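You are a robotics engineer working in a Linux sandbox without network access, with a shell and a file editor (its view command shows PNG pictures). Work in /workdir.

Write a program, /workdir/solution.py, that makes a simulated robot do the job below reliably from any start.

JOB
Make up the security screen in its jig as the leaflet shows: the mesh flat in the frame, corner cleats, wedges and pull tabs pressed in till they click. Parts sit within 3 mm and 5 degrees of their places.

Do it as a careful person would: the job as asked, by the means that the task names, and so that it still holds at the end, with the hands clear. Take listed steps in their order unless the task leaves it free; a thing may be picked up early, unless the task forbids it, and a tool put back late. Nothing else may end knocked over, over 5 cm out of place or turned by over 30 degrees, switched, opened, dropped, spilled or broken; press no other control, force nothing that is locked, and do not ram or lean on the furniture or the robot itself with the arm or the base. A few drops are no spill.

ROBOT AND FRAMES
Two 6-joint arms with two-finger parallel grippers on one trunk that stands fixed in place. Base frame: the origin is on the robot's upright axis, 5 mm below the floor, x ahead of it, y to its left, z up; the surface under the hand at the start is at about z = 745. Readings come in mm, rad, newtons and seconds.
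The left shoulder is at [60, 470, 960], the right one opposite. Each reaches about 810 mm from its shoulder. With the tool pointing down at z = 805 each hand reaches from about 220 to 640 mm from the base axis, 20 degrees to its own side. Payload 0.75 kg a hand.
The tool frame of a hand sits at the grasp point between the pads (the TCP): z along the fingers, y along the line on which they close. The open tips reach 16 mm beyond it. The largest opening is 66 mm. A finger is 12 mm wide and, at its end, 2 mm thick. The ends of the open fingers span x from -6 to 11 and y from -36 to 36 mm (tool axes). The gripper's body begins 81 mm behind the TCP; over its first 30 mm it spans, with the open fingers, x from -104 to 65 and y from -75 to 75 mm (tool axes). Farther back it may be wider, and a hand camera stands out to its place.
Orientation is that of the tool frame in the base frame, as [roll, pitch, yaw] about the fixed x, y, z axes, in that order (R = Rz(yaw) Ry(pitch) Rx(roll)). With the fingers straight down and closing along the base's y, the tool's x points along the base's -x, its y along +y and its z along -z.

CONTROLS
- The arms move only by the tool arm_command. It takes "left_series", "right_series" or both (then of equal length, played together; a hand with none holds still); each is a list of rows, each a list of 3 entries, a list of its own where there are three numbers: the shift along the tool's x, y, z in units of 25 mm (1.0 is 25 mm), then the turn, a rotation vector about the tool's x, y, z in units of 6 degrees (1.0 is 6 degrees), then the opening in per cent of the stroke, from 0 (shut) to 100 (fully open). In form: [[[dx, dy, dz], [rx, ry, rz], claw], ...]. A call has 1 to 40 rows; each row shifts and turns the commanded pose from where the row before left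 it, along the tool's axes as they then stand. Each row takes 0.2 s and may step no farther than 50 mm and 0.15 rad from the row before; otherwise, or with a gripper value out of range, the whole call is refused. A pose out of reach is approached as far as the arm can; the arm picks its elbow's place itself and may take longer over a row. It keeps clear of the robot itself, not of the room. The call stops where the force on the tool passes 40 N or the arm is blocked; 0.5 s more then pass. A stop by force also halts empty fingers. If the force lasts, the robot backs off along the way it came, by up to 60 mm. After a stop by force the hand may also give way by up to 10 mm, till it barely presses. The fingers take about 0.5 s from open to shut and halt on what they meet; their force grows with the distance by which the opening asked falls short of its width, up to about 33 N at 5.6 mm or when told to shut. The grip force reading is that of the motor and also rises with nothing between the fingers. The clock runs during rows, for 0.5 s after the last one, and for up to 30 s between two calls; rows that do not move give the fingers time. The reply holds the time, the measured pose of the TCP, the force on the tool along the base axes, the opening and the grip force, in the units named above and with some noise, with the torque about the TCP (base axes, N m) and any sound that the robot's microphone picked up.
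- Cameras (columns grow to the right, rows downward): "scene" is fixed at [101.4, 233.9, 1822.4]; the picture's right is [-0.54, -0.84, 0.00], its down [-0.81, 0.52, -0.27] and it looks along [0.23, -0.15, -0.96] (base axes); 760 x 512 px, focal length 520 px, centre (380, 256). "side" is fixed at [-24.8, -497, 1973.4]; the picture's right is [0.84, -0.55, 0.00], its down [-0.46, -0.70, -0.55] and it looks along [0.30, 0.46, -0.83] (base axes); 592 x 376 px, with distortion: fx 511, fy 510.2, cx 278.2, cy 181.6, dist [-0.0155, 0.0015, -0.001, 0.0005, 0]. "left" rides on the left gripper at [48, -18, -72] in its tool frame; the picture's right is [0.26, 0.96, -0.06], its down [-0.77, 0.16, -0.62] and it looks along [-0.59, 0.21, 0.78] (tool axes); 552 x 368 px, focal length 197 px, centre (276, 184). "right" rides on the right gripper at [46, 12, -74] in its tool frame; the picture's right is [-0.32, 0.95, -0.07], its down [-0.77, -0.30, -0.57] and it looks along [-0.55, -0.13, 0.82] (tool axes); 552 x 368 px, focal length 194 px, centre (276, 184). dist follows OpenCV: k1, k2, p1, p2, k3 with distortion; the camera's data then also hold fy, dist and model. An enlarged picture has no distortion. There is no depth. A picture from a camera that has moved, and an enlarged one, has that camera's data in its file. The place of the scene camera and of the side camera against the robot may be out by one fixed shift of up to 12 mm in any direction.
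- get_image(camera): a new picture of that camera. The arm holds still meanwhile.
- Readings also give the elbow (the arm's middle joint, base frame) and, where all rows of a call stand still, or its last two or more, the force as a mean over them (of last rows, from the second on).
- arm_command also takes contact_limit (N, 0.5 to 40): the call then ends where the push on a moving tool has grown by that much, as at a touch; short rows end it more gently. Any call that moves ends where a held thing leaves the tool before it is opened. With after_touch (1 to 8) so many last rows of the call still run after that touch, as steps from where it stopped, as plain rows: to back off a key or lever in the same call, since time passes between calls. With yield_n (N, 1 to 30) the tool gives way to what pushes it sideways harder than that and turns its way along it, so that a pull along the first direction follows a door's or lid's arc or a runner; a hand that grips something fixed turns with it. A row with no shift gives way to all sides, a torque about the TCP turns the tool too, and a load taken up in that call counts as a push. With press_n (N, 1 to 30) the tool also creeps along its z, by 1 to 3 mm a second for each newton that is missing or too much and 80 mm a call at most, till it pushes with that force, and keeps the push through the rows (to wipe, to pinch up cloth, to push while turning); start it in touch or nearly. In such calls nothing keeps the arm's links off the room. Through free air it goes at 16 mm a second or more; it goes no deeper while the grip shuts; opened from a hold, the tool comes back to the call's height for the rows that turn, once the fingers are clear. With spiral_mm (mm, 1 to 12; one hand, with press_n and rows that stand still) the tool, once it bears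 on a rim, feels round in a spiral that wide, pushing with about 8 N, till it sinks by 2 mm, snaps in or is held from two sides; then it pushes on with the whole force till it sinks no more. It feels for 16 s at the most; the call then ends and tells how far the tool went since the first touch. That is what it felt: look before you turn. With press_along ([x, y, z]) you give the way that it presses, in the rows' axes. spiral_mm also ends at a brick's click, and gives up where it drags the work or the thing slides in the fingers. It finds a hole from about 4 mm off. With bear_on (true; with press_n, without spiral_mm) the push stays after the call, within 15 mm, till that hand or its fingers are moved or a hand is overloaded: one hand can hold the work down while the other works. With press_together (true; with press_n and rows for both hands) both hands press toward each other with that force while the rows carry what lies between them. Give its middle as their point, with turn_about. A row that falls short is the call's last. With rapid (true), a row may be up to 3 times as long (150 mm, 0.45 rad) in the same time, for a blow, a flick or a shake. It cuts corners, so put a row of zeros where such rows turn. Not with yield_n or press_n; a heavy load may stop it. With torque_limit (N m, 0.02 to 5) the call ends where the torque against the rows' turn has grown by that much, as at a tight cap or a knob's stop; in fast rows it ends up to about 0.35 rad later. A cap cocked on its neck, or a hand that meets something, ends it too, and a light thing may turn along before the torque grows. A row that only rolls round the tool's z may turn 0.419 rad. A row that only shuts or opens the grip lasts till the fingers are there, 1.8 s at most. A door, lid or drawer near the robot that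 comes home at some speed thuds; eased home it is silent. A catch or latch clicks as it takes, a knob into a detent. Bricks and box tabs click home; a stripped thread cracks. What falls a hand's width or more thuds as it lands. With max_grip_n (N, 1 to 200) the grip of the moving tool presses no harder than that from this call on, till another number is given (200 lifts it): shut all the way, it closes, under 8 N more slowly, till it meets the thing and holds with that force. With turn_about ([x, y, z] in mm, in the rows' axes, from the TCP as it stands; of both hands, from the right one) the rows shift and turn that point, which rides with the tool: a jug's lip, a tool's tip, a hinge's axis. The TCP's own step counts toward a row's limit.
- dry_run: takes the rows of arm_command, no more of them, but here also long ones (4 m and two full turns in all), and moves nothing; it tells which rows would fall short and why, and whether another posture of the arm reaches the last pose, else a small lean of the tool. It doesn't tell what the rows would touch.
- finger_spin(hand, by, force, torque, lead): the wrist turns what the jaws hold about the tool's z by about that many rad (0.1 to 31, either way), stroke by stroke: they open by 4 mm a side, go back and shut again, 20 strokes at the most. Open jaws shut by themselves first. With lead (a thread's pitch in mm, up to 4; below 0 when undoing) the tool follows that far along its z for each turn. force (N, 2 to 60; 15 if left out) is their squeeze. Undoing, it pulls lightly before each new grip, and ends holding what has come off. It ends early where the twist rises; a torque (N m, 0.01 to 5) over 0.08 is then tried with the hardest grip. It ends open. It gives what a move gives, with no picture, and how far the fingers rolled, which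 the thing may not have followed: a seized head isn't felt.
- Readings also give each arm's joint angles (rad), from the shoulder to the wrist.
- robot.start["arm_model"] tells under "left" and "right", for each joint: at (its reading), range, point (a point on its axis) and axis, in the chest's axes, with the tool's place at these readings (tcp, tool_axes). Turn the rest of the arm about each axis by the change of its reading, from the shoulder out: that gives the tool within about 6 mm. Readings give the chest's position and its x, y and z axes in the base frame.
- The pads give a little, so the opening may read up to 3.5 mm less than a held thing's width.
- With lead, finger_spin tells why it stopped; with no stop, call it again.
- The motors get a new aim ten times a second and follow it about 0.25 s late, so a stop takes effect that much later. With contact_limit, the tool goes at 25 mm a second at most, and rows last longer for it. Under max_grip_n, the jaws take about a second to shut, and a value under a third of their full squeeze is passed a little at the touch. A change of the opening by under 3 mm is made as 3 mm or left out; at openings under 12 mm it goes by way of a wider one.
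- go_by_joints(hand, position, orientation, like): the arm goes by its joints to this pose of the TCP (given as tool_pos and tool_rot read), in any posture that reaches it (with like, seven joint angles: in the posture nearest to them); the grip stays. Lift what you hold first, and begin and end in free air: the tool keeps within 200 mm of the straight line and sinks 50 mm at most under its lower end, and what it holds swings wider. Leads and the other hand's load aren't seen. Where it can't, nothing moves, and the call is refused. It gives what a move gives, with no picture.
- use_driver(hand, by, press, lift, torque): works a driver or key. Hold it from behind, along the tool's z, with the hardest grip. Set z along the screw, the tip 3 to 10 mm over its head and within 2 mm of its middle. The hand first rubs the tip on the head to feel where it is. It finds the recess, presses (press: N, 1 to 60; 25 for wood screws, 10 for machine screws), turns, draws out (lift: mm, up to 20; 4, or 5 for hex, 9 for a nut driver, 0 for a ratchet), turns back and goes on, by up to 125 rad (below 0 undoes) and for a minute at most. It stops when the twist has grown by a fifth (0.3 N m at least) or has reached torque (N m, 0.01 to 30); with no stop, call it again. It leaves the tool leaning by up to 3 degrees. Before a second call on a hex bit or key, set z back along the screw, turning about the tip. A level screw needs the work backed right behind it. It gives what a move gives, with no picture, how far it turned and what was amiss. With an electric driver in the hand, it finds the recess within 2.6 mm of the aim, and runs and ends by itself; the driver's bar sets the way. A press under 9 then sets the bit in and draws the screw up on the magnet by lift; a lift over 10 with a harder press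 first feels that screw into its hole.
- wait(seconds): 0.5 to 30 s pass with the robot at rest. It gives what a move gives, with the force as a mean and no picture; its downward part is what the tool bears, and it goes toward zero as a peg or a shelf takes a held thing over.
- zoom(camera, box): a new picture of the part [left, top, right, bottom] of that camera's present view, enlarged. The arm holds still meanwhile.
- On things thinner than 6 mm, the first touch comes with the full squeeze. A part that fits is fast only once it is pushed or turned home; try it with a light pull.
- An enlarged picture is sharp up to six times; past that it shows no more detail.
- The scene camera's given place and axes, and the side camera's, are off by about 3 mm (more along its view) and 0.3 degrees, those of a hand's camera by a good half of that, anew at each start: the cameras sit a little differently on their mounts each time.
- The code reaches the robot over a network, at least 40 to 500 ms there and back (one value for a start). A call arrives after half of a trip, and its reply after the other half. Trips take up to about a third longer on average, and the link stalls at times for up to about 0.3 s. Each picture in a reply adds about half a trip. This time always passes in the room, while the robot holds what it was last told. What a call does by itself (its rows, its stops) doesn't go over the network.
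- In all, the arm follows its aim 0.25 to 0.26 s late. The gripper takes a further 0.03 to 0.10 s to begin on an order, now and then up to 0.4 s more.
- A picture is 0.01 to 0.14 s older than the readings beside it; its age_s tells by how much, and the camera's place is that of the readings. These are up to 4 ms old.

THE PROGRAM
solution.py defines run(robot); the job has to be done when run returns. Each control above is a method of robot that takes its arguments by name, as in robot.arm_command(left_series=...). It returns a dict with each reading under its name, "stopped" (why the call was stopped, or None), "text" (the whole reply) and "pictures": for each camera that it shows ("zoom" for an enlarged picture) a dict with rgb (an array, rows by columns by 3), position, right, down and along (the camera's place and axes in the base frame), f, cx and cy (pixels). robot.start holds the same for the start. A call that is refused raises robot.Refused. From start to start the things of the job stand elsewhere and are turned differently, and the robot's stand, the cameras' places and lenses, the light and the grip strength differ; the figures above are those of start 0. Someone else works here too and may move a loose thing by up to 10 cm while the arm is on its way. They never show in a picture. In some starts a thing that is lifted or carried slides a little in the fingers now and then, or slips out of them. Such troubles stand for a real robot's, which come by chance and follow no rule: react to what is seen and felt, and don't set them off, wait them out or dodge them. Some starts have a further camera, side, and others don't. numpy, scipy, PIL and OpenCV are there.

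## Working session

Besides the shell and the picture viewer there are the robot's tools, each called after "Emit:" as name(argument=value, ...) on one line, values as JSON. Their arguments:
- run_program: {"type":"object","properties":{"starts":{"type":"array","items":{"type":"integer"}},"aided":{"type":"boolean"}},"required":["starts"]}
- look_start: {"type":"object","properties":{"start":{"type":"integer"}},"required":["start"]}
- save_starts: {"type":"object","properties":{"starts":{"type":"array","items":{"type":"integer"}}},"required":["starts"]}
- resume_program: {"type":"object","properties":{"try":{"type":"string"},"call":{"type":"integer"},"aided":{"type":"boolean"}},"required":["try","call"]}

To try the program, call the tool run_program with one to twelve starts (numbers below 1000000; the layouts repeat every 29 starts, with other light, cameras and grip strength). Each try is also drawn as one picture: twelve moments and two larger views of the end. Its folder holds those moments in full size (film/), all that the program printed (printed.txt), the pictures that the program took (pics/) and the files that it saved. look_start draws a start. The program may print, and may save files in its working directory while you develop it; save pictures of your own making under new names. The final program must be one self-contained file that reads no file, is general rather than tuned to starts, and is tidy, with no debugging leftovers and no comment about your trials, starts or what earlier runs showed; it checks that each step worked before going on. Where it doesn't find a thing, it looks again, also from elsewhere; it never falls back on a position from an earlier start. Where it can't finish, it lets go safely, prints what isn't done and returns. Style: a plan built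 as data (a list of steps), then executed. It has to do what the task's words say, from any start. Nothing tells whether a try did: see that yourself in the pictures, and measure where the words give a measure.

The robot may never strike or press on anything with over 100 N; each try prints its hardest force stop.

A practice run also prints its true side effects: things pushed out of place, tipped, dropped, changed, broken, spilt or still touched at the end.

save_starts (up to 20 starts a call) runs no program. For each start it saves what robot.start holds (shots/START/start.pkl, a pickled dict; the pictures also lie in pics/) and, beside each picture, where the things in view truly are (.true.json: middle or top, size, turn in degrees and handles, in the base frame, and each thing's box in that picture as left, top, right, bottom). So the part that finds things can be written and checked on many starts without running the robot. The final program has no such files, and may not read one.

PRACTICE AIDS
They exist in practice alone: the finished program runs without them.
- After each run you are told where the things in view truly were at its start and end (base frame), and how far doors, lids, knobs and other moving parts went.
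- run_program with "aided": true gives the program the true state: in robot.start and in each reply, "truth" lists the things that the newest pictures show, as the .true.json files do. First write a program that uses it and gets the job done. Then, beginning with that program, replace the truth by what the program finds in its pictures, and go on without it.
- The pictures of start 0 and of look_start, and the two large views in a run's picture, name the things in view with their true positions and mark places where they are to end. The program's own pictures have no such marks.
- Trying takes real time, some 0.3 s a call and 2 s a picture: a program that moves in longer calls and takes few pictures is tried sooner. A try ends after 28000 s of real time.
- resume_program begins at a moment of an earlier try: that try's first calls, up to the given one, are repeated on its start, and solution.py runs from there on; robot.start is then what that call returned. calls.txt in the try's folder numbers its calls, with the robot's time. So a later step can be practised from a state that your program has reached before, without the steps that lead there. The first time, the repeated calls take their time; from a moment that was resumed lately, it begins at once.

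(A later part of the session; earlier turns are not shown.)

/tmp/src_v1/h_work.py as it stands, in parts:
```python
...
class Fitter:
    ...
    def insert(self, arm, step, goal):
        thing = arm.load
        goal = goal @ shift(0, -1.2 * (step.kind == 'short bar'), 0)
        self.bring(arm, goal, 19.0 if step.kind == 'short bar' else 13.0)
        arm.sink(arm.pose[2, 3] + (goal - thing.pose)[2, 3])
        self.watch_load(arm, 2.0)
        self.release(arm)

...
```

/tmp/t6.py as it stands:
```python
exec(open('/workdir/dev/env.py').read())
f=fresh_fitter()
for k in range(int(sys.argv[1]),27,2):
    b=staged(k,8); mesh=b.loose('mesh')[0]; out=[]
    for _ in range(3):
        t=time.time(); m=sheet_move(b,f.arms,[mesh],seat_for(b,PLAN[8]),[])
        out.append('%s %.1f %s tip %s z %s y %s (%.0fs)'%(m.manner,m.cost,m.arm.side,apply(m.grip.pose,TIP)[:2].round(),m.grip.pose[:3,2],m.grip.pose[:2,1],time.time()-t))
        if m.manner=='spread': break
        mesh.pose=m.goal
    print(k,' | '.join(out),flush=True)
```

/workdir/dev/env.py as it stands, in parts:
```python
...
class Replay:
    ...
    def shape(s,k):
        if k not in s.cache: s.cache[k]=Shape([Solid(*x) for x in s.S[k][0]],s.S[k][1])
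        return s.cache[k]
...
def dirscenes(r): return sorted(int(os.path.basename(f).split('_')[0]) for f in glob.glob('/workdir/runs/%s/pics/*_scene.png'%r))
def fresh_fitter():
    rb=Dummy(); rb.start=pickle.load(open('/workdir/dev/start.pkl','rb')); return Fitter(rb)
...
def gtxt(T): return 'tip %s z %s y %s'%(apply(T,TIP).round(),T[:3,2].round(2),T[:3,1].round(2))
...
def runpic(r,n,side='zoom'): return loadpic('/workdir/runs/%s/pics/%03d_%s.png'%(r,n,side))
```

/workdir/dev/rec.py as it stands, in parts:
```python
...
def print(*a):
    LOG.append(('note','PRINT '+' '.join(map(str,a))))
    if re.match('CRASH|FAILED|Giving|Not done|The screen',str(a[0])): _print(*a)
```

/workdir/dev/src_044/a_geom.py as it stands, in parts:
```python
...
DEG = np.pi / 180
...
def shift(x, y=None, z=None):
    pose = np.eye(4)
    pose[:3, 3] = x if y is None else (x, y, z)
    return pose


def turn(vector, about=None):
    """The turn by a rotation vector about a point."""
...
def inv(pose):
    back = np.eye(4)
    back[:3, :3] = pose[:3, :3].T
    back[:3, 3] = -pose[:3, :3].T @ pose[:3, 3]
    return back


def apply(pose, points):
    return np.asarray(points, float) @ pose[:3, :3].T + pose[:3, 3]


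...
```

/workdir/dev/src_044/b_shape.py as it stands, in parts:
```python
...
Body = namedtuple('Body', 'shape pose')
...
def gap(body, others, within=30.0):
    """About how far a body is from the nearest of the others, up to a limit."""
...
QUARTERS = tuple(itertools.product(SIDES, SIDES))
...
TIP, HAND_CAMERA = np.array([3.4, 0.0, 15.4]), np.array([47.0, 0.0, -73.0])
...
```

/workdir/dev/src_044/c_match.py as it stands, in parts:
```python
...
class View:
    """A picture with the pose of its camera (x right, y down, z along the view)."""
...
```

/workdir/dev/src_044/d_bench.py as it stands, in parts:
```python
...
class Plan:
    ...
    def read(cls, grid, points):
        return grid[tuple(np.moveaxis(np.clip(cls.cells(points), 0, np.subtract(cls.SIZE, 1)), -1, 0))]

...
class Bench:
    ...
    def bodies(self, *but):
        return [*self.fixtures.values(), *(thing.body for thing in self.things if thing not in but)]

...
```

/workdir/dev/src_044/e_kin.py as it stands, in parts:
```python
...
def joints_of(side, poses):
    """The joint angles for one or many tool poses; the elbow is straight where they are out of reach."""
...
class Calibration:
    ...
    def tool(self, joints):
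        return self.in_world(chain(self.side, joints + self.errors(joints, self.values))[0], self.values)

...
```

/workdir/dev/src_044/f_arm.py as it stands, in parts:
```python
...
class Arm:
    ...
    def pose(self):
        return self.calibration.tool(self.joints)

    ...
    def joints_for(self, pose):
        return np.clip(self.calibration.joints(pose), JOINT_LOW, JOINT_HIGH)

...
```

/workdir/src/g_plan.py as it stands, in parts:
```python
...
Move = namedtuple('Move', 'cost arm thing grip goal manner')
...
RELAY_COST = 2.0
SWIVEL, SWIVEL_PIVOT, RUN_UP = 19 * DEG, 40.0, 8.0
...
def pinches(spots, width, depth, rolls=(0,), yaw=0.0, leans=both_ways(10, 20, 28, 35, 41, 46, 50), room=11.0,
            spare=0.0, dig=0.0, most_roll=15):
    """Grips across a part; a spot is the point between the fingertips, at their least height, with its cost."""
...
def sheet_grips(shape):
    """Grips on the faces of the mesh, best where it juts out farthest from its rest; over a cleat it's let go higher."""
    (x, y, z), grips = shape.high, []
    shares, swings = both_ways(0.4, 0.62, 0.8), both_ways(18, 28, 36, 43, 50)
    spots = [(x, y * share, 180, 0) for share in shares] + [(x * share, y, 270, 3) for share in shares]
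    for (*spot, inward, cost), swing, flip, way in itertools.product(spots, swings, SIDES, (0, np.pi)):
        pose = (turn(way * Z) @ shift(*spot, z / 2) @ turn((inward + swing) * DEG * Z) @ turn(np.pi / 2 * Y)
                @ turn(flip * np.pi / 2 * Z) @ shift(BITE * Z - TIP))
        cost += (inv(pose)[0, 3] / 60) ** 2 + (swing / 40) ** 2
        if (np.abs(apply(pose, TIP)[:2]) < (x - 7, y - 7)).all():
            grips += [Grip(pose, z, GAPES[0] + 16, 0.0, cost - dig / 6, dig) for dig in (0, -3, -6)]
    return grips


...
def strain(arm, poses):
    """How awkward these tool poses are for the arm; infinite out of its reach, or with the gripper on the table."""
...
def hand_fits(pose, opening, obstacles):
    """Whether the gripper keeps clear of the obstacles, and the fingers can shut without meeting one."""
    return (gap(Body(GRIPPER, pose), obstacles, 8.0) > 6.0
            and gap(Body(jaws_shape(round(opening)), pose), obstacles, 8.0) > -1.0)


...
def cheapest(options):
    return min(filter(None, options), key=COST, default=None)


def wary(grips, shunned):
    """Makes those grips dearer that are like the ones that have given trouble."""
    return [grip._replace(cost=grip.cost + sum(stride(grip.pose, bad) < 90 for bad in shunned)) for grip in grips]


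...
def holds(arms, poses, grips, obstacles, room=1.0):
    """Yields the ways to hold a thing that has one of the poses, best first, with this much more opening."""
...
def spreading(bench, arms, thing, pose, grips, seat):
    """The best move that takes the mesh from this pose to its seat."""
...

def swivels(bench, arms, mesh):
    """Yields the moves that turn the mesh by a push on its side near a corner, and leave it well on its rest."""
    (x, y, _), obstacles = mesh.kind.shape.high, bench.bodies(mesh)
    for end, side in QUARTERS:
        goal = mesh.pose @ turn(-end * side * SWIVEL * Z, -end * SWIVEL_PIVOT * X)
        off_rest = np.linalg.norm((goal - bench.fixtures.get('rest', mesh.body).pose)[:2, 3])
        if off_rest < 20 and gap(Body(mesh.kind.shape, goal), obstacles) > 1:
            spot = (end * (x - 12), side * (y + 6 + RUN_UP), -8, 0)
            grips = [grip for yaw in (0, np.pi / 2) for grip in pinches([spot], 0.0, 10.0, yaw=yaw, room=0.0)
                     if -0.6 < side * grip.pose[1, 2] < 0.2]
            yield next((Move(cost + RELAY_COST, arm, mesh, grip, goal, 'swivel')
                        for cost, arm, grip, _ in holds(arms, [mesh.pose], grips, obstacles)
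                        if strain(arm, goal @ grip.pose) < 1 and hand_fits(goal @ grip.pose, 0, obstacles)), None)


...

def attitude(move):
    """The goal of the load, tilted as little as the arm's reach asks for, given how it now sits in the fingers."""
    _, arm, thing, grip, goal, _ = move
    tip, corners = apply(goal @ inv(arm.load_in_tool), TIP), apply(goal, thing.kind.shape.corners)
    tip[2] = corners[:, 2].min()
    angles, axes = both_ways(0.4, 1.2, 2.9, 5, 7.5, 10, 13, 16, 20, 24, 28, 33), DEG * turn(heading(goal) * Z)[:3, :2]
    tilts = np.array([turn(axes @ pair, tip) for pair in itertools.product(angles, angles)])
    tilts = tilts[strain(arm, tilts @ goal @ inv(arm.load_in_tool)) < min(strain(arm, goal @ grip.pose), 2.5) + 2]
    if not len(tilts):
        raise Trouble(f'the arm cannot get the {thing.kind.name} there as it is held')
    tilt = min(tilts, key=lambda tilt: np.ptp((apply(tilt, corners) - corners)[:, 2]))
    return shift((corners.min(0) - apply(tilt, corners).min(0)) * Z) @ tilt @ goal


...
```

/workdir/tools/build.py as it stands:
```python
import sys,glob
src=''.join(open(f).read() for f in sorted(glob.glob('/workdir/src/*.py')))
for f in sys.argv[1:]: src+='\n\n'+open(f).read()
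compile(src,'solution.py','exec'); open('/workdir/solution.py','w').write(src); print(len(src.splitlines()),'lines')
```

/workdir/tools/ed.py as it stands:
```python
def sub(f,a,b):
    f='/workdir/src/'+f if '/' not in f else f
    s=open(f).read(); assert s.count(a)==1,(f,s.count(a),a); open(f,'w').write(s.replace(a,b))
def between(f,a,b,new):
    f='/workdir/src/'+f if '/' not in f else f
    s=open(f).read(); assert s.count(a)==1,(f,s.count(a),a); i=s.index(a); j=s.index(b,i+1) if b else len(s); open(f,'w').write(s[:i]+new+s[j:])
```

Emit:
run_program(starts=[371,400,379,416,394], aided=true)

```text
start 371: the program ran to its end; ended at 201 s after 91 calls; force stops 0; side effects: none; picture: runs/048_start371/film.png
truly, at the start (base frame, mm): long frame bar middle [628.0, 104.0, 742.0], turned 90.0 degrees; short frame bar middle [562.0, 219.0, 742.0], turned -79.0 degrees; long frame bar middle [461.0, 283.0, 742.0], turned 98.0 degrees; short frame bar middle [367.0, 212.0, 742.0], turned -52.0 degrees; steel mesh sheet middle [639.0, -298.0, 761.0], turned -56.0 degrees; corner cleat middle [230.0, 382.0, 743.0], turned -3.0 degrees; long mesh wedge middle [478.0, -389.0, 751.0], turned -99.0 degrees; corner cleat middle [362.0, -188.0, 743.0], turned -108.0 degrees; short mesh wedge middle [400.0, -377.0, 751.0], turned 81.0 degrees; pull tab middle [266.0, 191.0, 742.0], turned -13.0 degrees; corner cleat middle [276.0, 125.0, 743.0], turned -86.0 degrees; long mesh wedge middle [439.0, -383.0, 751.0], turned -99.0 degrees; corner cleat middle [293.0, 25.0, 743.0], turned -55.0 degrees; short mesh wedge middle [306.0, -338.0, 743.0], turned 98.0 degrees; pull tab middle [355.0, -110.0, 742.0], turned -9.0 degrees
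truly, at the end (base frame, mm): long frame bar middle [628.0, 104.0, 742.0], turned 90.0 degrees; short frame bar middle [562.0, 219.0, 742.0], turned -79.0 degrees; long frame bar middle [461.0, 283.0, 742.0], turned 98.0 degrees; short frame bar middle [367.0, 212.0, 742.0], turned -52.0 degrees; steel mesh sheet middle [492.0, -39.0, 754.0], turned -84.0 degrees; corner cleat middle [230.0, 382.0, 743.0], turned -3.0 degrees; long mesh wedge middle [478.0, -389.0, 751.0], turned -99.0 degrees; corner cleat middle [362.0, -188.0, 743.0], turned -108.0 degrees; short mesh wedge middle [400.0, -377.0, 751.0], turned 81.0 degrees; pull tab middle [266.0, 191.0, 742.0], turned -13.0 degrees; corner cleat middle [276.0, 125.0, 743.0], turned -86.0 degrees; long mesh wedge middle [439.0, -383.0, 751.0], turned -99.0 degrees; corner cleat middle [293.0, 25.0, 743.0], turned -55.0 degrees; short mesh wedge middle [306.0, -338.0, 743.0], turned 98.0 degrees; pull tab middle [355.0, -110.0, 742.0], turned -9.0 degrees
swivel 3.8 [71. 69. -8.] [0. 0.] [0. 1.]
  tip [71. 69. -9.] s [ 639 -298  761] -56 t0 m [ 641 -299  748] -63 t0
  tip [ 84.  26. -11.] s [ 641 -313  761] -85 t0 m [ 641 -299  748] -63 t0
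  tip [ 81.  34. -15.] s [ 641 -313  761] -86 t0 m [ 641 -299  748] -63 t0
s [ 641 -313  761] -86 t0
spread 0.6 [-70.  40.   1.] [ 1.  -0.3] [-0.  0.]

start 400: the program ran to its end; ended at 159 s after 81 calls; force stops 0; side effects: none; picture: runs/048_start400/film.png
truly, at the start (base frame, mm): long frame bar middle [628.0, 104.0, 742.0], turned 90.0 degrees; short frame bar middle [562.0, 219.0, 742.0], turned -79.0 degrees; long frame bar middle [461.0, 283.0, 742.0], turned 98.0 degrees; short frame bar middle [367.0, 212.0, 742.0], turned -52.0 degrees; steel mesh sheet middle [639.0, -298.0, 761.0], turned -56.0 degrees; corner cleat middle [230.0, 382.0, 743.0], turned -3.0 degrees; long mesh wedge middle [478.0, -389.0, 751.0], turned -99.0 degrees; corner cleat middle [362.0, -188.0, 743.0], turned -108.0 degrees; short mesh wedge middle [400.0, -377.0, 751.0], turned 81.0 degrees; pull tab middle [266.0, 191.0, 742.0], turned -13.0 degrees; corner cleat middle [276.0, 125.0, 743.0], turned -86.0 degrees; long mesh wedge middle [439.0, -383.0, 751.0], turned -99.0 degrees; corner cleat middle [293.0, 25.0, 743.0], turned -55.0 degrees; short mesh wedge middle [306.0, -338.0, 743.0], turned 98.0 degrees; pull tab middle [355.0, -110.0, 742.0], turned -9.0 degrees; wedge board middle [420.0, -380.0, 743.0], turned -99.0 degrees
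truly, at the end (base frame, mm): long frame bar middle [628.0, 104.0, 742.0], turned 90.0 degrees; short frame bar middle [562.0, 219.0, 742.0], turned -79.0 degrees; long frame bar middle [461.0, 283.0, 742.0], turned 98.0 degrees; short frame bar middle [367.0, 212.0, 742.0], turned -52.0 degrees; steel mesh sheet middle [490.0, -31.0, 754.0], turned -83.0 degrees; corner cleat middle [230.0, 382.0, 743.0], turned -3.0 degrees; long mesh wedge middle [478.0, -389.0, 751.0], turned -99.0 degrees; corner cleat middle [362.0, -188.0, 743.0], turned -108.0 degrees; short mesh wedge middle [400.0, -377.0, 751.0], turned 81.0 degrees; pull tab middle [266.0, 191.0, 742.0], turned -13.0 degrees; corner cleat middle [276.0, 125.0, 743.0], turned -86.0 degrees; long mesh wedge middle [439.0, -383.0, 751.0], turned -99.0 degrees; corner cleat middle [293.0, 25.0, 743.0], turned -55.0 degrees; short mesh wedge middle [306.0, -338.0, 743.0], turned 98.0 degrees; pull tab middle [355.0, -110.0, 742.0], turned -9.0 degrees
swivel 3.7 [71. 69. -8.] [0. 0.] [0. 1.]
  tip [73. 69. -9.] s [ 639 -298  761] -56 t0 m [ 641 -299  748] -63 t0
  tip [ 84.  24. -10.] s [ 637 -316  761] -89 t0 m [ 641 -299  748] -63 t0
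  tip [ 81.  32. -14.] s [ 637 -316  761] -89 t0 m [ 641 -299  748] -63 t0
s [ 637 -316  761] -89 t0
spread 0.4 [-70.  30.   1.] [ 1.  -0.3] [-0.  0.]

start 379: the program ran to its end; ended at 171 s after 93 calls; force stops 0; side effects: none; picture: runs/048_start379/film.png
truly, at the start (base frame, mm): long frame bar middle [558.0, 411.0, 739.0], turned 94.0 degrees; short frame bar middle [372.0, 389.0, 739.0], turned -70.0 degrees; long frame bar middle [471.0, 357.0, 739.0], turned 94.0 degrees; short frame bar middle [315.0, 331.0, 739.0], turned -75.0 degrees; steel mesh sheet middle [626.0, -219.0, 758.0], turned 119.0 degrees; corner cleat middle [254.0, 313.0, 740.0], turned -76.0 degrees; long mesh wedge middle [454.0, -268.0, 749.0], turned -72.0 degrees; corner cleat middle [251.0, 171.0, 740.0], turned 22.0 degrees; short mesh wedge middle [372.0, -296.0, 749.0], turned 108.0 degrees; pull tab middle [301.0, -131.0, 739.0], turned 56.0 degrees; corner cleat middle [326.0, 53.0, 740.0], turned 41.0 degrees; long mesh wedge middle [413.0, -282.0, 749.0], turned -72.0 degrees; corner cleat middle [306.0, 124.0, 740.0], turned -150.0 degrees; short mesh wedge middle [331.0, -309.0, 749.0], turned 108.0 degrees; pull tab middle [392.0, -116.0, 739.0], turned -54.0 degrees; wedge board middle [392.0, -289.0, 740.0], turned -72.0 degrees
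truly, at the end (base frame, mm): long frame bar middle [558.0, 411.0, 739.0], turned 94.0 degrees; short frame bar middle [372.0, 389.0, 739.0], turned -70.0 degrees; long frame bar middle [471.0, 357.0, 739.0], turned 94.0 degrees; short frame bar middle [315.0, 331.0, 739.0], turned -75.0 degrees; steel mesh sheet middle [489.0, 92.0, 753.0], turned 93.0 degrees; corner cleat middle [254.0, 313.0, 740.0], turned -76.0 degrees; long mesh wedge middle [454.0, -268.0, 749.0], turned -72.0 degrees; corner cleat middle [251.0, 171.0, 740.0], turned 22.0 degrees; short mesh wedge middle [372.0, -296.0, 749.0], turned 108.0 degrees; pull tab middle [301.0, -131.0, 739.0], turned 56.0 degrees; corner cleat middle [326.0, 53.0, 740.0], turned 41.0 degrees; long mesh wedge middle [413.0, -282.0, 749.0], turned -72.0 degrees; corner cleat middle [306.0, 124.0, 740.0], turned -150.0 degrees; short mesh wedge middle [331.0, -309.0, 749.0], turned 108.0 degrees; pull tab middle [392.0, -116.0, 739.0], turned -54.0 degrees; pull handle box middle [426.0, -877.0, 746.0], turned -85.0 degrees
swivel 2.7 [79. 75. -8.] [0. 0.] [-0. -1.]
  tip [80. 75. -9.] s [ 626 -219  758] 119 t0 m [ 632 -220  744] -56 t0
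  tip [92. 16. 25.] s [ 631 -220  758] 111 t0 m [ 632 -220  744] -56 t0
  tip [91. 24. 15.] s [ 631 -220  758] 111 t0 m [ 632 -220  744] -56 t0
s [ 631 -220  758] 111 t0
spread 2.4 [-79.  42.   1.] [ 0.9 -0.5] [-0.  0.]

start 416: the program ran to its end; ended at 53 s after 35 calls; force stops 0; side effects: none; picture: runs/048_start416/film.png
truly, at the start (base frame, mm): long frame bar middle [403.0, 147.0, 751.0], turned -94.0 degrees; short frame bar middle [528.0, 226.0, 751.0], turned 76.0 degrees; long frame bar middle [474.0, 289.0, 751.0], turned -97.0 degrees; short frame bar middle [609.0, 137.0, 751.0], turned -98.0 degrees; steel mesh sheet middle [579.0, -419.0, 772.0], turned 116.0 degrees; corner cleat middle [352.0, -36.0, 752.0], turned -60.0 degrees; long mesh wedge middle [473.0, -448.0, 760.0], turned -93.0 degrees; corner cleat middle [321.0, 174.0, 752.0], turned 162.0 degrees; short mesh wedge middle [723.0, -388.0, 751.0], turned 63.0 degrees; pull tab middle [376.0, -169.0, 750.0], turned -151.0 degrees; corner cleat middle [329.0, 66.0, 752.0], turned -81.0 degrees; long mesh wedge middle [431.0, -454.0, 760.0], turned -93.0 degrees; corner cleat middle [595.0, -275.0, 752.0], turned -86.0 degrees; short mesh wedge middle [441.0, -286.0, 751.0], turned -10.0 degrees; pull tab middle [393.0, 315.0, 750.0], turned -90.0 degrees; wedge board middle [411.0, -445.0, 752.0], turned -93.0 degrees
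truly, at the end (base frame, mm): long frame bar middle [403.0, 147.0, 751.0], turned -94.0 degrees; short frame bar middle [528.0, 226.0, 751.0], turned 76.0 degrees; long frame bar middle [474.0, 289.0, 751.0], turned -97.0 degrees; short frame bar middle [609.0, 137.0, 751.0], turned -98.0 degrees; steel mesh sheet middle [579.0, -419.0, 772.0], turned 116.0 degrees; corner cleat middle [352.0, -36.0, 752.0], turned -60.0 degrees; long mesh wedge middle [473.0, -448.0, 760.0], turned -93.0 degrees; corner cleat middle [321.0, 174.0, 752.0], turned 162.0 degrees; short mesh wedge middle [723.0, -388.0, 751.0], turned 63.0 degrees; pull tab middle [376.0, -169.0, 750.0], turned -151.0 degrees; corner cleat middle [329.0, 66.0, 752.0], turned -81.0 degrees; long mesh wedge middle [431.0, -454.0, 760.0], turned -93.0 degrees; corner cleat middle [595.0, -275.0, 752.0], turned -86.0 degrees; short mesh wedge middle [441.0, -286.0, 751.0], turned -10.0 degrees; pull tab middle [393.0, 315.0, 750.0], turned -90.0 degrees; wedge board middle [411.0, -445.0, 752.0], turned -93.0 degrees
spread 3.2 [-76.  41.   1.] [ 0.9 -0.5] [-0.  0.]

start 394: the program ran to its end; ended at 232 s after 111 calls; force stops 0; side effects: none; picture: runs/048_start394/film.png
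truly, at the start (base frame, mm): long frame bar middle [461.0, 310.0, 746.0], turned -134.0 degrees; short frame bar middle [508.0, 524.0, 746.0], turned -27.0 degrees; long frame bar middle [563.0, 288.0, 746.0], turned -98.0 degrees; short frame bar middle [711.0, 293.0, 746.0], turned -94.0 degrees; steel mesh sheet middle [600.0, -362.0, 765.0], turned 113.0 degrees; corner cleat middle [343.0, 378.0, 747.0], turned 168.0 degrees; long mesh wedge middle [462.0, -354.0, 756.0], turned -92.0 degrees; corner cleat middle [344.0, 296.0, 747.0], turned -83.0 degrees; short mesh wedge middle [436.0, -189.0, 747.0], turned -15.0 degrees; pull tab middle [371.0, -63.0, 746.0], turned 81.0 degrees; corner cleat middle [397.0, 182.0, 747.0], turned -152.0 degrees; long mesh wedge middle [417.0, -352.0, 756.0], turned -92.0 degrees; corner cleat middle [334.0, 54.0, 747.0], turned -96.0 degrees; short mesh wedge middle [329.0, -347.0, 756.0], turned 88.0 degrees; pull tab middle [340.0, -186.0, 746.0], turned 175.0 degrees; wedge board middle [396.0, -349.0, 747.0], turned -92.0 degrees
truly, at the end (base frame, mm): long frame bar middle [461.0, 310.0, 746.0], turned -134.0 degrees; short frame bar middle [508.0, 524.0, 746.0], turned -27.0 degrees; long frame bar middle [563.0, 288.0, 746.0], turned -98.0 degrees; short frame bar middle [711.0, 293.0, 746.0], turned -94.0 degrees; steel mesh sheet middle [523.0, 1.0, 760.0], turned 88.0 degrees; corner cleat middle [343.0, 378.0, 747.0], turned 168.0 degrees; long mesh wedge middle [462.0, -354.0, 756.0], turned -92.0 degrees; corner cleat middle [344.0, 296.0, 747.0], turned -83.0 degrees; short mesh wedge middle [436.0, -189.0, 747.0], turned -15.0 degrees; pull tab middle [371.0, -63.0, 746.0], turned 81.0 degrees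; corner cleat middle [397.0, 182.0, 747.0], turned -152.0 degrees; long mesh wedge middle [417.0, -352.0, 756.0], turned -92.0 degrees; corner cleat middle [334.0, 54.0, 747.0], turned -96.0 degrees; short mesh wedge middle [329.0, -347.0, 756.0], turned 88.0 degrees; pull tab middle [340.0, -186.0, 746.0], turned 175.0 degrees; pull handle box middle [322.0, -944.0, 753.0], turned -94.0 degrees
swivel 2.8 [83. 78. -8.] [0. 0.] [0. 1.]
  tip [84. 77. -7.] s [ 600 -362  765] 113 t0
  tip [100.  28.  -8.] s [ 599 -374  765] 86 t0 m [ 603 -358  751] -75 t0
  tip [ 98.  37. -11.] s [ 599 -374  765] 86 t0 m [ 603 -358  751] -75 t0
s [ 599 -374  765] 86 t0
spread 0.5 [-81.  25.   1.] [ 1. -0.] [-0.  0.]
```

```bash
cd /workdir && cp dev/solution_044.py solution.py
```

```text
(no output)
```

```bash
cd /workdir && sed -n 1,60p src/e_kin.py; cat > /tmp/t8.py <<'EOF'
exec(open('/workdir/dev/env.py').read())
f=fresh_fitter(); a=[a for a in f.arms if a.side=='right'][0]
r='048_start379'; N=sorted(int(os.path.basename(p).split('_')[0]) for p in glob.glob('/workdir/runs/%s/pics/*_right.png'%r)); S=dirscenes(r)
for n in [n for n in N if n<S[-2]][-4:]:
    T=View(runpic(r,n,'right')).told@inv(a.calibration.mount); print(n,gtxt(T),joints_of('right',T),strain(a,T))
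M=shift(626,-219,768)@turn(119*DEG*Z); g=[g for g in pinches([(79,75,-8,0)],0.,10.,room=0.,leans=[0]) if g.pose[1,1]<0][0]
for s in (0,.5,.8,.9,1,1.1,1.2,1.3):
    T=M@turn(-s*SWIVEL*Z,-40*X)@g.pose; print(s,gtxt(T),joints_of('right',T),strain(a,T),apply(a.calibration.tool(a.joints_for(T)),TIP))
EOF
python3 /tmp/t8.py
```

```text
# ---------------------------------------------------------------- kinematics

UPPER_ARM, CRANK, FOREARM, HAND = 305.85, 0.196, 300.0, 199.75
JOINT_LOW = np.array([-2.9, -1.7, 0.25, -2.9, 0.2, -2.9])
JOINT_HIGH = np.array([2.9, 1.168, 2.64, 2.9, 2.09, 2.9])
DOWN = np.diag([-1.0, 1, -1, 1])
PLINTH_CORNER = (160, 590, 819)
HAND_BALLS = np.array([(x, side * y, z, radius) for side in SIDES for x, y, z, radius in (
    (1, 38, -41, 49), (4, 35, -86, 62), (9, 22, -90, 68), (-103, 19, -117, 35), (0, 0, -160, 65))])


def chain(side, joints):
    """The tool pose, and the twist about the tool's origin that each joint makes."""
    pose, origins, axes = shift(SHOULDERS[side]), [], []
    angles = joints + np.array([0, CRANK, -CRANK, 0, 0, 0])
    for angle, axis, length in zip(angles, (Z, Y, Y, Z, Y, Z), (0, UPPER_ARM, FOREARM, 0, 0, HAND)):
        origins.append(pose[:3, 3])
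        axes.append(pose[:3, :3] @ axis)
        pose = pose @ turn(angle * axis) @ shift(length * Z)
    return pose, np.c_[np.cross(axes, pose[:3, 3] - origins), axes].T


def joints_of(side, poses):
    """The joint angles for one or many tool poses; the elbow is straight where they are out of reach."""
    wrist = poses[..., :3, 3] - HAND * poses[..., :3, 2] - SHOULDERS[side]
    x, y, z = np.moveaxis(wrist, -1, 0)
    cosine = (x * x + y * y + z * z - UPPER_ARM ** 2 - FOREARM ** 2) / (2 * UPPER_ARM * FOREARM)
    waist, bend = np.arctan2(y, x), np.arccos(np.clip(cosine, -1, 1))
    lean = np.arctan2(np.hypot(x, y), z) - np.arctan2(FOREARM * np.sin(bend), UPPER_ARM + FOREARM * np.cos(bend))
    forearm = Rotation.from_euler('ZY', np.stack([waist, lean + bend], -1)).as_matrix()
    hand = np.swapaxes(forearm, -1, -2) @ poses[..., :3, :3]
    return np.stack([waist, lean - CRANK, bend + CRANK, np.arctan2(hand[..., 1, 2], hand[..., 0, 2]),
                     np.arccos(np.clip(hand[..., 2, 2], -1, 1)), np.arctan2(hand[..., 2, 1], -hand[..., 2, 0])], -1)


def plinth_room(side, joints):
    """How far the hand is from where the robot would hold it back from its plinth, for many sets of joint angles."""
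    waist, shoulder, elbow = joints.T[:3]
    upper, fore = (Rotation.from_euler('ZY', np.c_[waist, shoulder + bend]) for bend in (CRANK, elbow))
    wrist = SHOULDERS[side] + upper.apply(UPPER_ARM * Z) + fore.apply(FOREARM * Z)
    hand = fore.as_matrix() @ Rotation.from_euler('ZYZ', joints[:, 3:]).as_matrix()
    centres = wrist[:, None] + (HAND_BALLS[:, :3] + HAND * Z) @ hand.transpose(0, 2, 1)
    return (np.linalg.norm(np.maximum(np.abs(centres) - PLINTH_CORNER, 0), axis=2) - HAND_BALLS[:, 3]).min(1)


class Calibration:
    """Where the tool and its camera truly are for given joint readings; it learns from each picture."""
    OFFSETS, SAG, BASE, SCALE, CAMERA = slice(0, 6), slice(6, 10), slice(10, 16), 16, slice(17, 23)
    DOUBTS = np.r_[0.012, 0.012, 0.012, 0.04, 0.04, 0.05, 0.005, 0.005, 0.012, 0.005,
                   [8.0] * 3, [0.005] * 3, 0.006, [1.6] * 3, [0.003] * 3]
    ANCHOR = np.array([480.0, 0.0, 760.0])

    def __init__(self, side, mount):
        self.side, self.mount = side, mount
        self.values, self.covariance = np.zeros_like(self.DOUBTS), np.diag(self.DOUBTS ** 2)
        self.last_place = self.ANCHOR

    def errors(self, joints, values):
        """True joint angles less their readings."""
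        _, shoulder, elbow, roll, pitch, _ = np.moveaxis(joints, -1, 0)
63 tip [ 511. -173.  777.] z [-0.17  0.04 -0.98] y [ 0.77  0.63 -0.1 ] [0.53 0.97 0.92 0.13 1.38 1.39] 0.0
67 tip [ 510. -172.  740.] z [-0.17  0.05 -0.98] y [ 0.77  0.63 -0.11] [0.53 1.03 0.92 0.13 1.32 1.38] 0.04840768075919727
71 tip [ 563. -129.  773.] z [-0.08  0.12 -0.99] y [ 0.94  0.33 -0.04] [0.54 1.33 0.2  0.14 1.62 1.78] inf
73 tip [ 555. -134.  763.] z [-0.09  0.11 -0.99] y [ 0.94  0.34 -0.05] [0.54 1.22 0.45 0.14 1.49 1.76] inf
0 tip [ 522. -186.  760.] z [ 0.  0. -1.] y [0.87 0.48 0.  ] [0.54 0.89 1.12 0.   1.13 1.61] 0.0 [ 522.1  -186.27  760.  ]
0.5 tip [ 535. -167.  760.] z [ 0.  0. -1.] y [0.94 0.33 0.  ] [0.56 0.97 0.95 0.   1.22 1.79] 0.0 [ 534.97 -166.85  760.  ]
0.8 tip [ 544. -156.  760.] z [ 0.  0. -1.] y [0.97 0.24 0.  ] [0.57 1.04 0.83 0.   1.28 1.9 ] 0.06727415630346437 [ 544.17 -156.31  760.  ]
0.9 tip [ 547. -153.  760.] z [ 0.  0. -1.] y [0.98 0.21 0.  ] [0.57 1.06 0.78 0.   1.3  1.93] 0.19700799174575764 [ 547.47 -153.01  760.  ]
1 tip [ 551. -150.  760.] z [ 0.  0. -1.] y [0.98 0.17 0.  ] [0.57 1.09 0.72 0.   1.33 1.97] 0.46169479419304144 [ 550.87 -149.82  760.  ]
1.1 tip [ 554. -147.  760.] z [ 0.  0. -1.] y [0.99 0.14 0.  ] [ 0.57  1.12  0.66 -0.    1.36  2.  ] 1.0881485408702063 [ 554.37 -146.74  760.  ]
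1.2 tip [ 558. -144.  760.] z [ 0.  0. -1.] y [0.99 0.11 0.  ] [0.57 1.15 0.59 0.   1.4  2.04] inf [ 557.98 -143.78  760.  ]
1.3 tip [ 562. -141.  760.] z [ 0.  0. -1.] y [1.   0.07 0.  ] [0.58 1.2  0.51 0.   1.44 2.07] inf [ 566.07 -138.09  776.45]
```

```bash
cd /workdir && python3 - <<'EOF'
import sys; sys.path.insert(0,'tools')
from ed import sub,between
G='g_plan.py'
between(G,'def swivels(','def attitude(','''def swivelling(bench, arms, mesh, end, side):
    """The best move that turns the mesh by a push on this side near this end, and leaves it well on its rest."""
    (x, y, _), obstacles = mesh.kind.shape.high, bench.bodies(mesh)
    goal, rest = mesh.pose @ turn(-end * side * SWIVEL * Z, -end * SWIVEL_PIVOT * X), bench.fixtures.get('rest', mesh)
    if np.linalg.norm((goal - rest.pose)[:2, 3]) > 20 or gap(Body(mesh.kind.shape, goal), obstacles) < 1:
        return None
    spot, beyond = (end * (x - 12), side * (y + 6 + RUN_UP), -8, 0), goal @ shift(-2 * side * RUN_UP * Y)
    grips = [grip for yaw in (0, np.pi / 2) for grip in pinches([spot], 0.0, 10.0, yaw=yaw, room=0.0)
             if -0.6 < side * grip.pose[1, 2] < 0.2]  # Fingers that lean over the mesh would tip it.
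    moves = [Move(cost + strain(arm, beyond @ grip.pose) + RELAY_COST, arm, mesh, grip, goal, 'swivel')
             for cost, arm, grip, _ in itertools.islice(holds(arms, [mesh.pose], grips, obstacles), 20)]
    return cheapest(move for move in moves if move.cost < np.inf and hand_fits(beyond @ move.grip.pose, 0, obstacles))


def sheet_move(bench, arms, things, seat, shunned):
    """The best move that takes the mesh to its seat, or first turns it for a surer grip; None if there is none."""
    (mesh,) = things
    grips = wary(sheet_grips(mesh.kind.shape), shunned)
    best = spreading(bench, arms, mesh, mesh.pose, grips, seat)
    for move in filter(None, (swivelling(bench, arms, mesh, *corner) for corner in QUARTERS)):
        surer = [grip for grip in grips if not best or move.cost + grip.cost < best.cost]
        later = spreading(bench, arms, mesh, move.goal, surer, seat)
        best = cheapest([best, later and move._replace(cost=move.cost + later.cost)])
    return best


''')
sub(G,'''[(x, y * share, 180, 0) for share in shares]''','''[(x, y * share, 180, 2 * share ** 4) for share in shares]''')
EOF
python3 /tmp/t6.py 0 > /tmp/o0 & python3 /tmp/t6.py 1 > /tmp/o1; wait; cat /tmp/o0 /tmp/o1 | sort -n | cut -c1-170 | awk '$2!="spread" || $3>0.9'; python3 tools/build.py && python3 tools/lint.py
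```

```text
1 spread 1.0 right tip [-71.   0.] z [ 1. -0.  0.] y [-0.  0.] (1s)
2 swivel 3.1 right tip [79. 75.] z [-0.   -0.17 -0.98] y [ 1. -0.] (7s) | spread 1.0 right tip [-78.  20.] z [ 0.95 -0.31  0.  ] y [-0.  0.] (0s)
3 spread 1.8 right tip [-72.  23.] z [ 1. -0.  0.] y [-0.  0.] (3s)
6 spread 2.0 right tip [-84.  19.] z [ 0.88 -0.47  0.  ] y [-0.  0.] (2s)
10 swivel 4.2 right tip [-76. -73.] z [-0.47  0.   -0.88] y [0. 1.] (19s) | spread 0.7 right tip [-75.  19.] z [ 0.95 -0.31  0.  ] y [-0.  0.] (1s)
12 spread 1.5 right tip [-80.  20.] z [ 0.95 -0.31  0.  ] y [-0.  0.] (2s)
13 spread 2.0 right tip [-80.  20.] z [ 0.95 -0.31  0.  ] y [-0.  0.] (3s)
17 swivel 2.9 right tip [83. 77.] z [ 0.  0. -1.] y [0. 1.] (8s) | spread 0.9 right tip [-82.  21.] z [ 0.95 -0.31  0.  ] y [-0.  0.] (1s)
20 swivel 3.4 right tip [-79. -75.] z [ 0.  0. -1.] y [0. 1.] (27s) | spread 1.4 right tip [-78.  20.] z [ 0.95 -0.31  0.  ] y [0. 0.] (3s)
23 swivel 4.1 right tip [71. 69.] z [ 0.  0. -1.] y [0. 1.] (16s) | spread 2.1 right tip [-71.  16.] z [ 0.88 -0.47  0.  ] y [-0.  0.] (2s)
2481 lines
```

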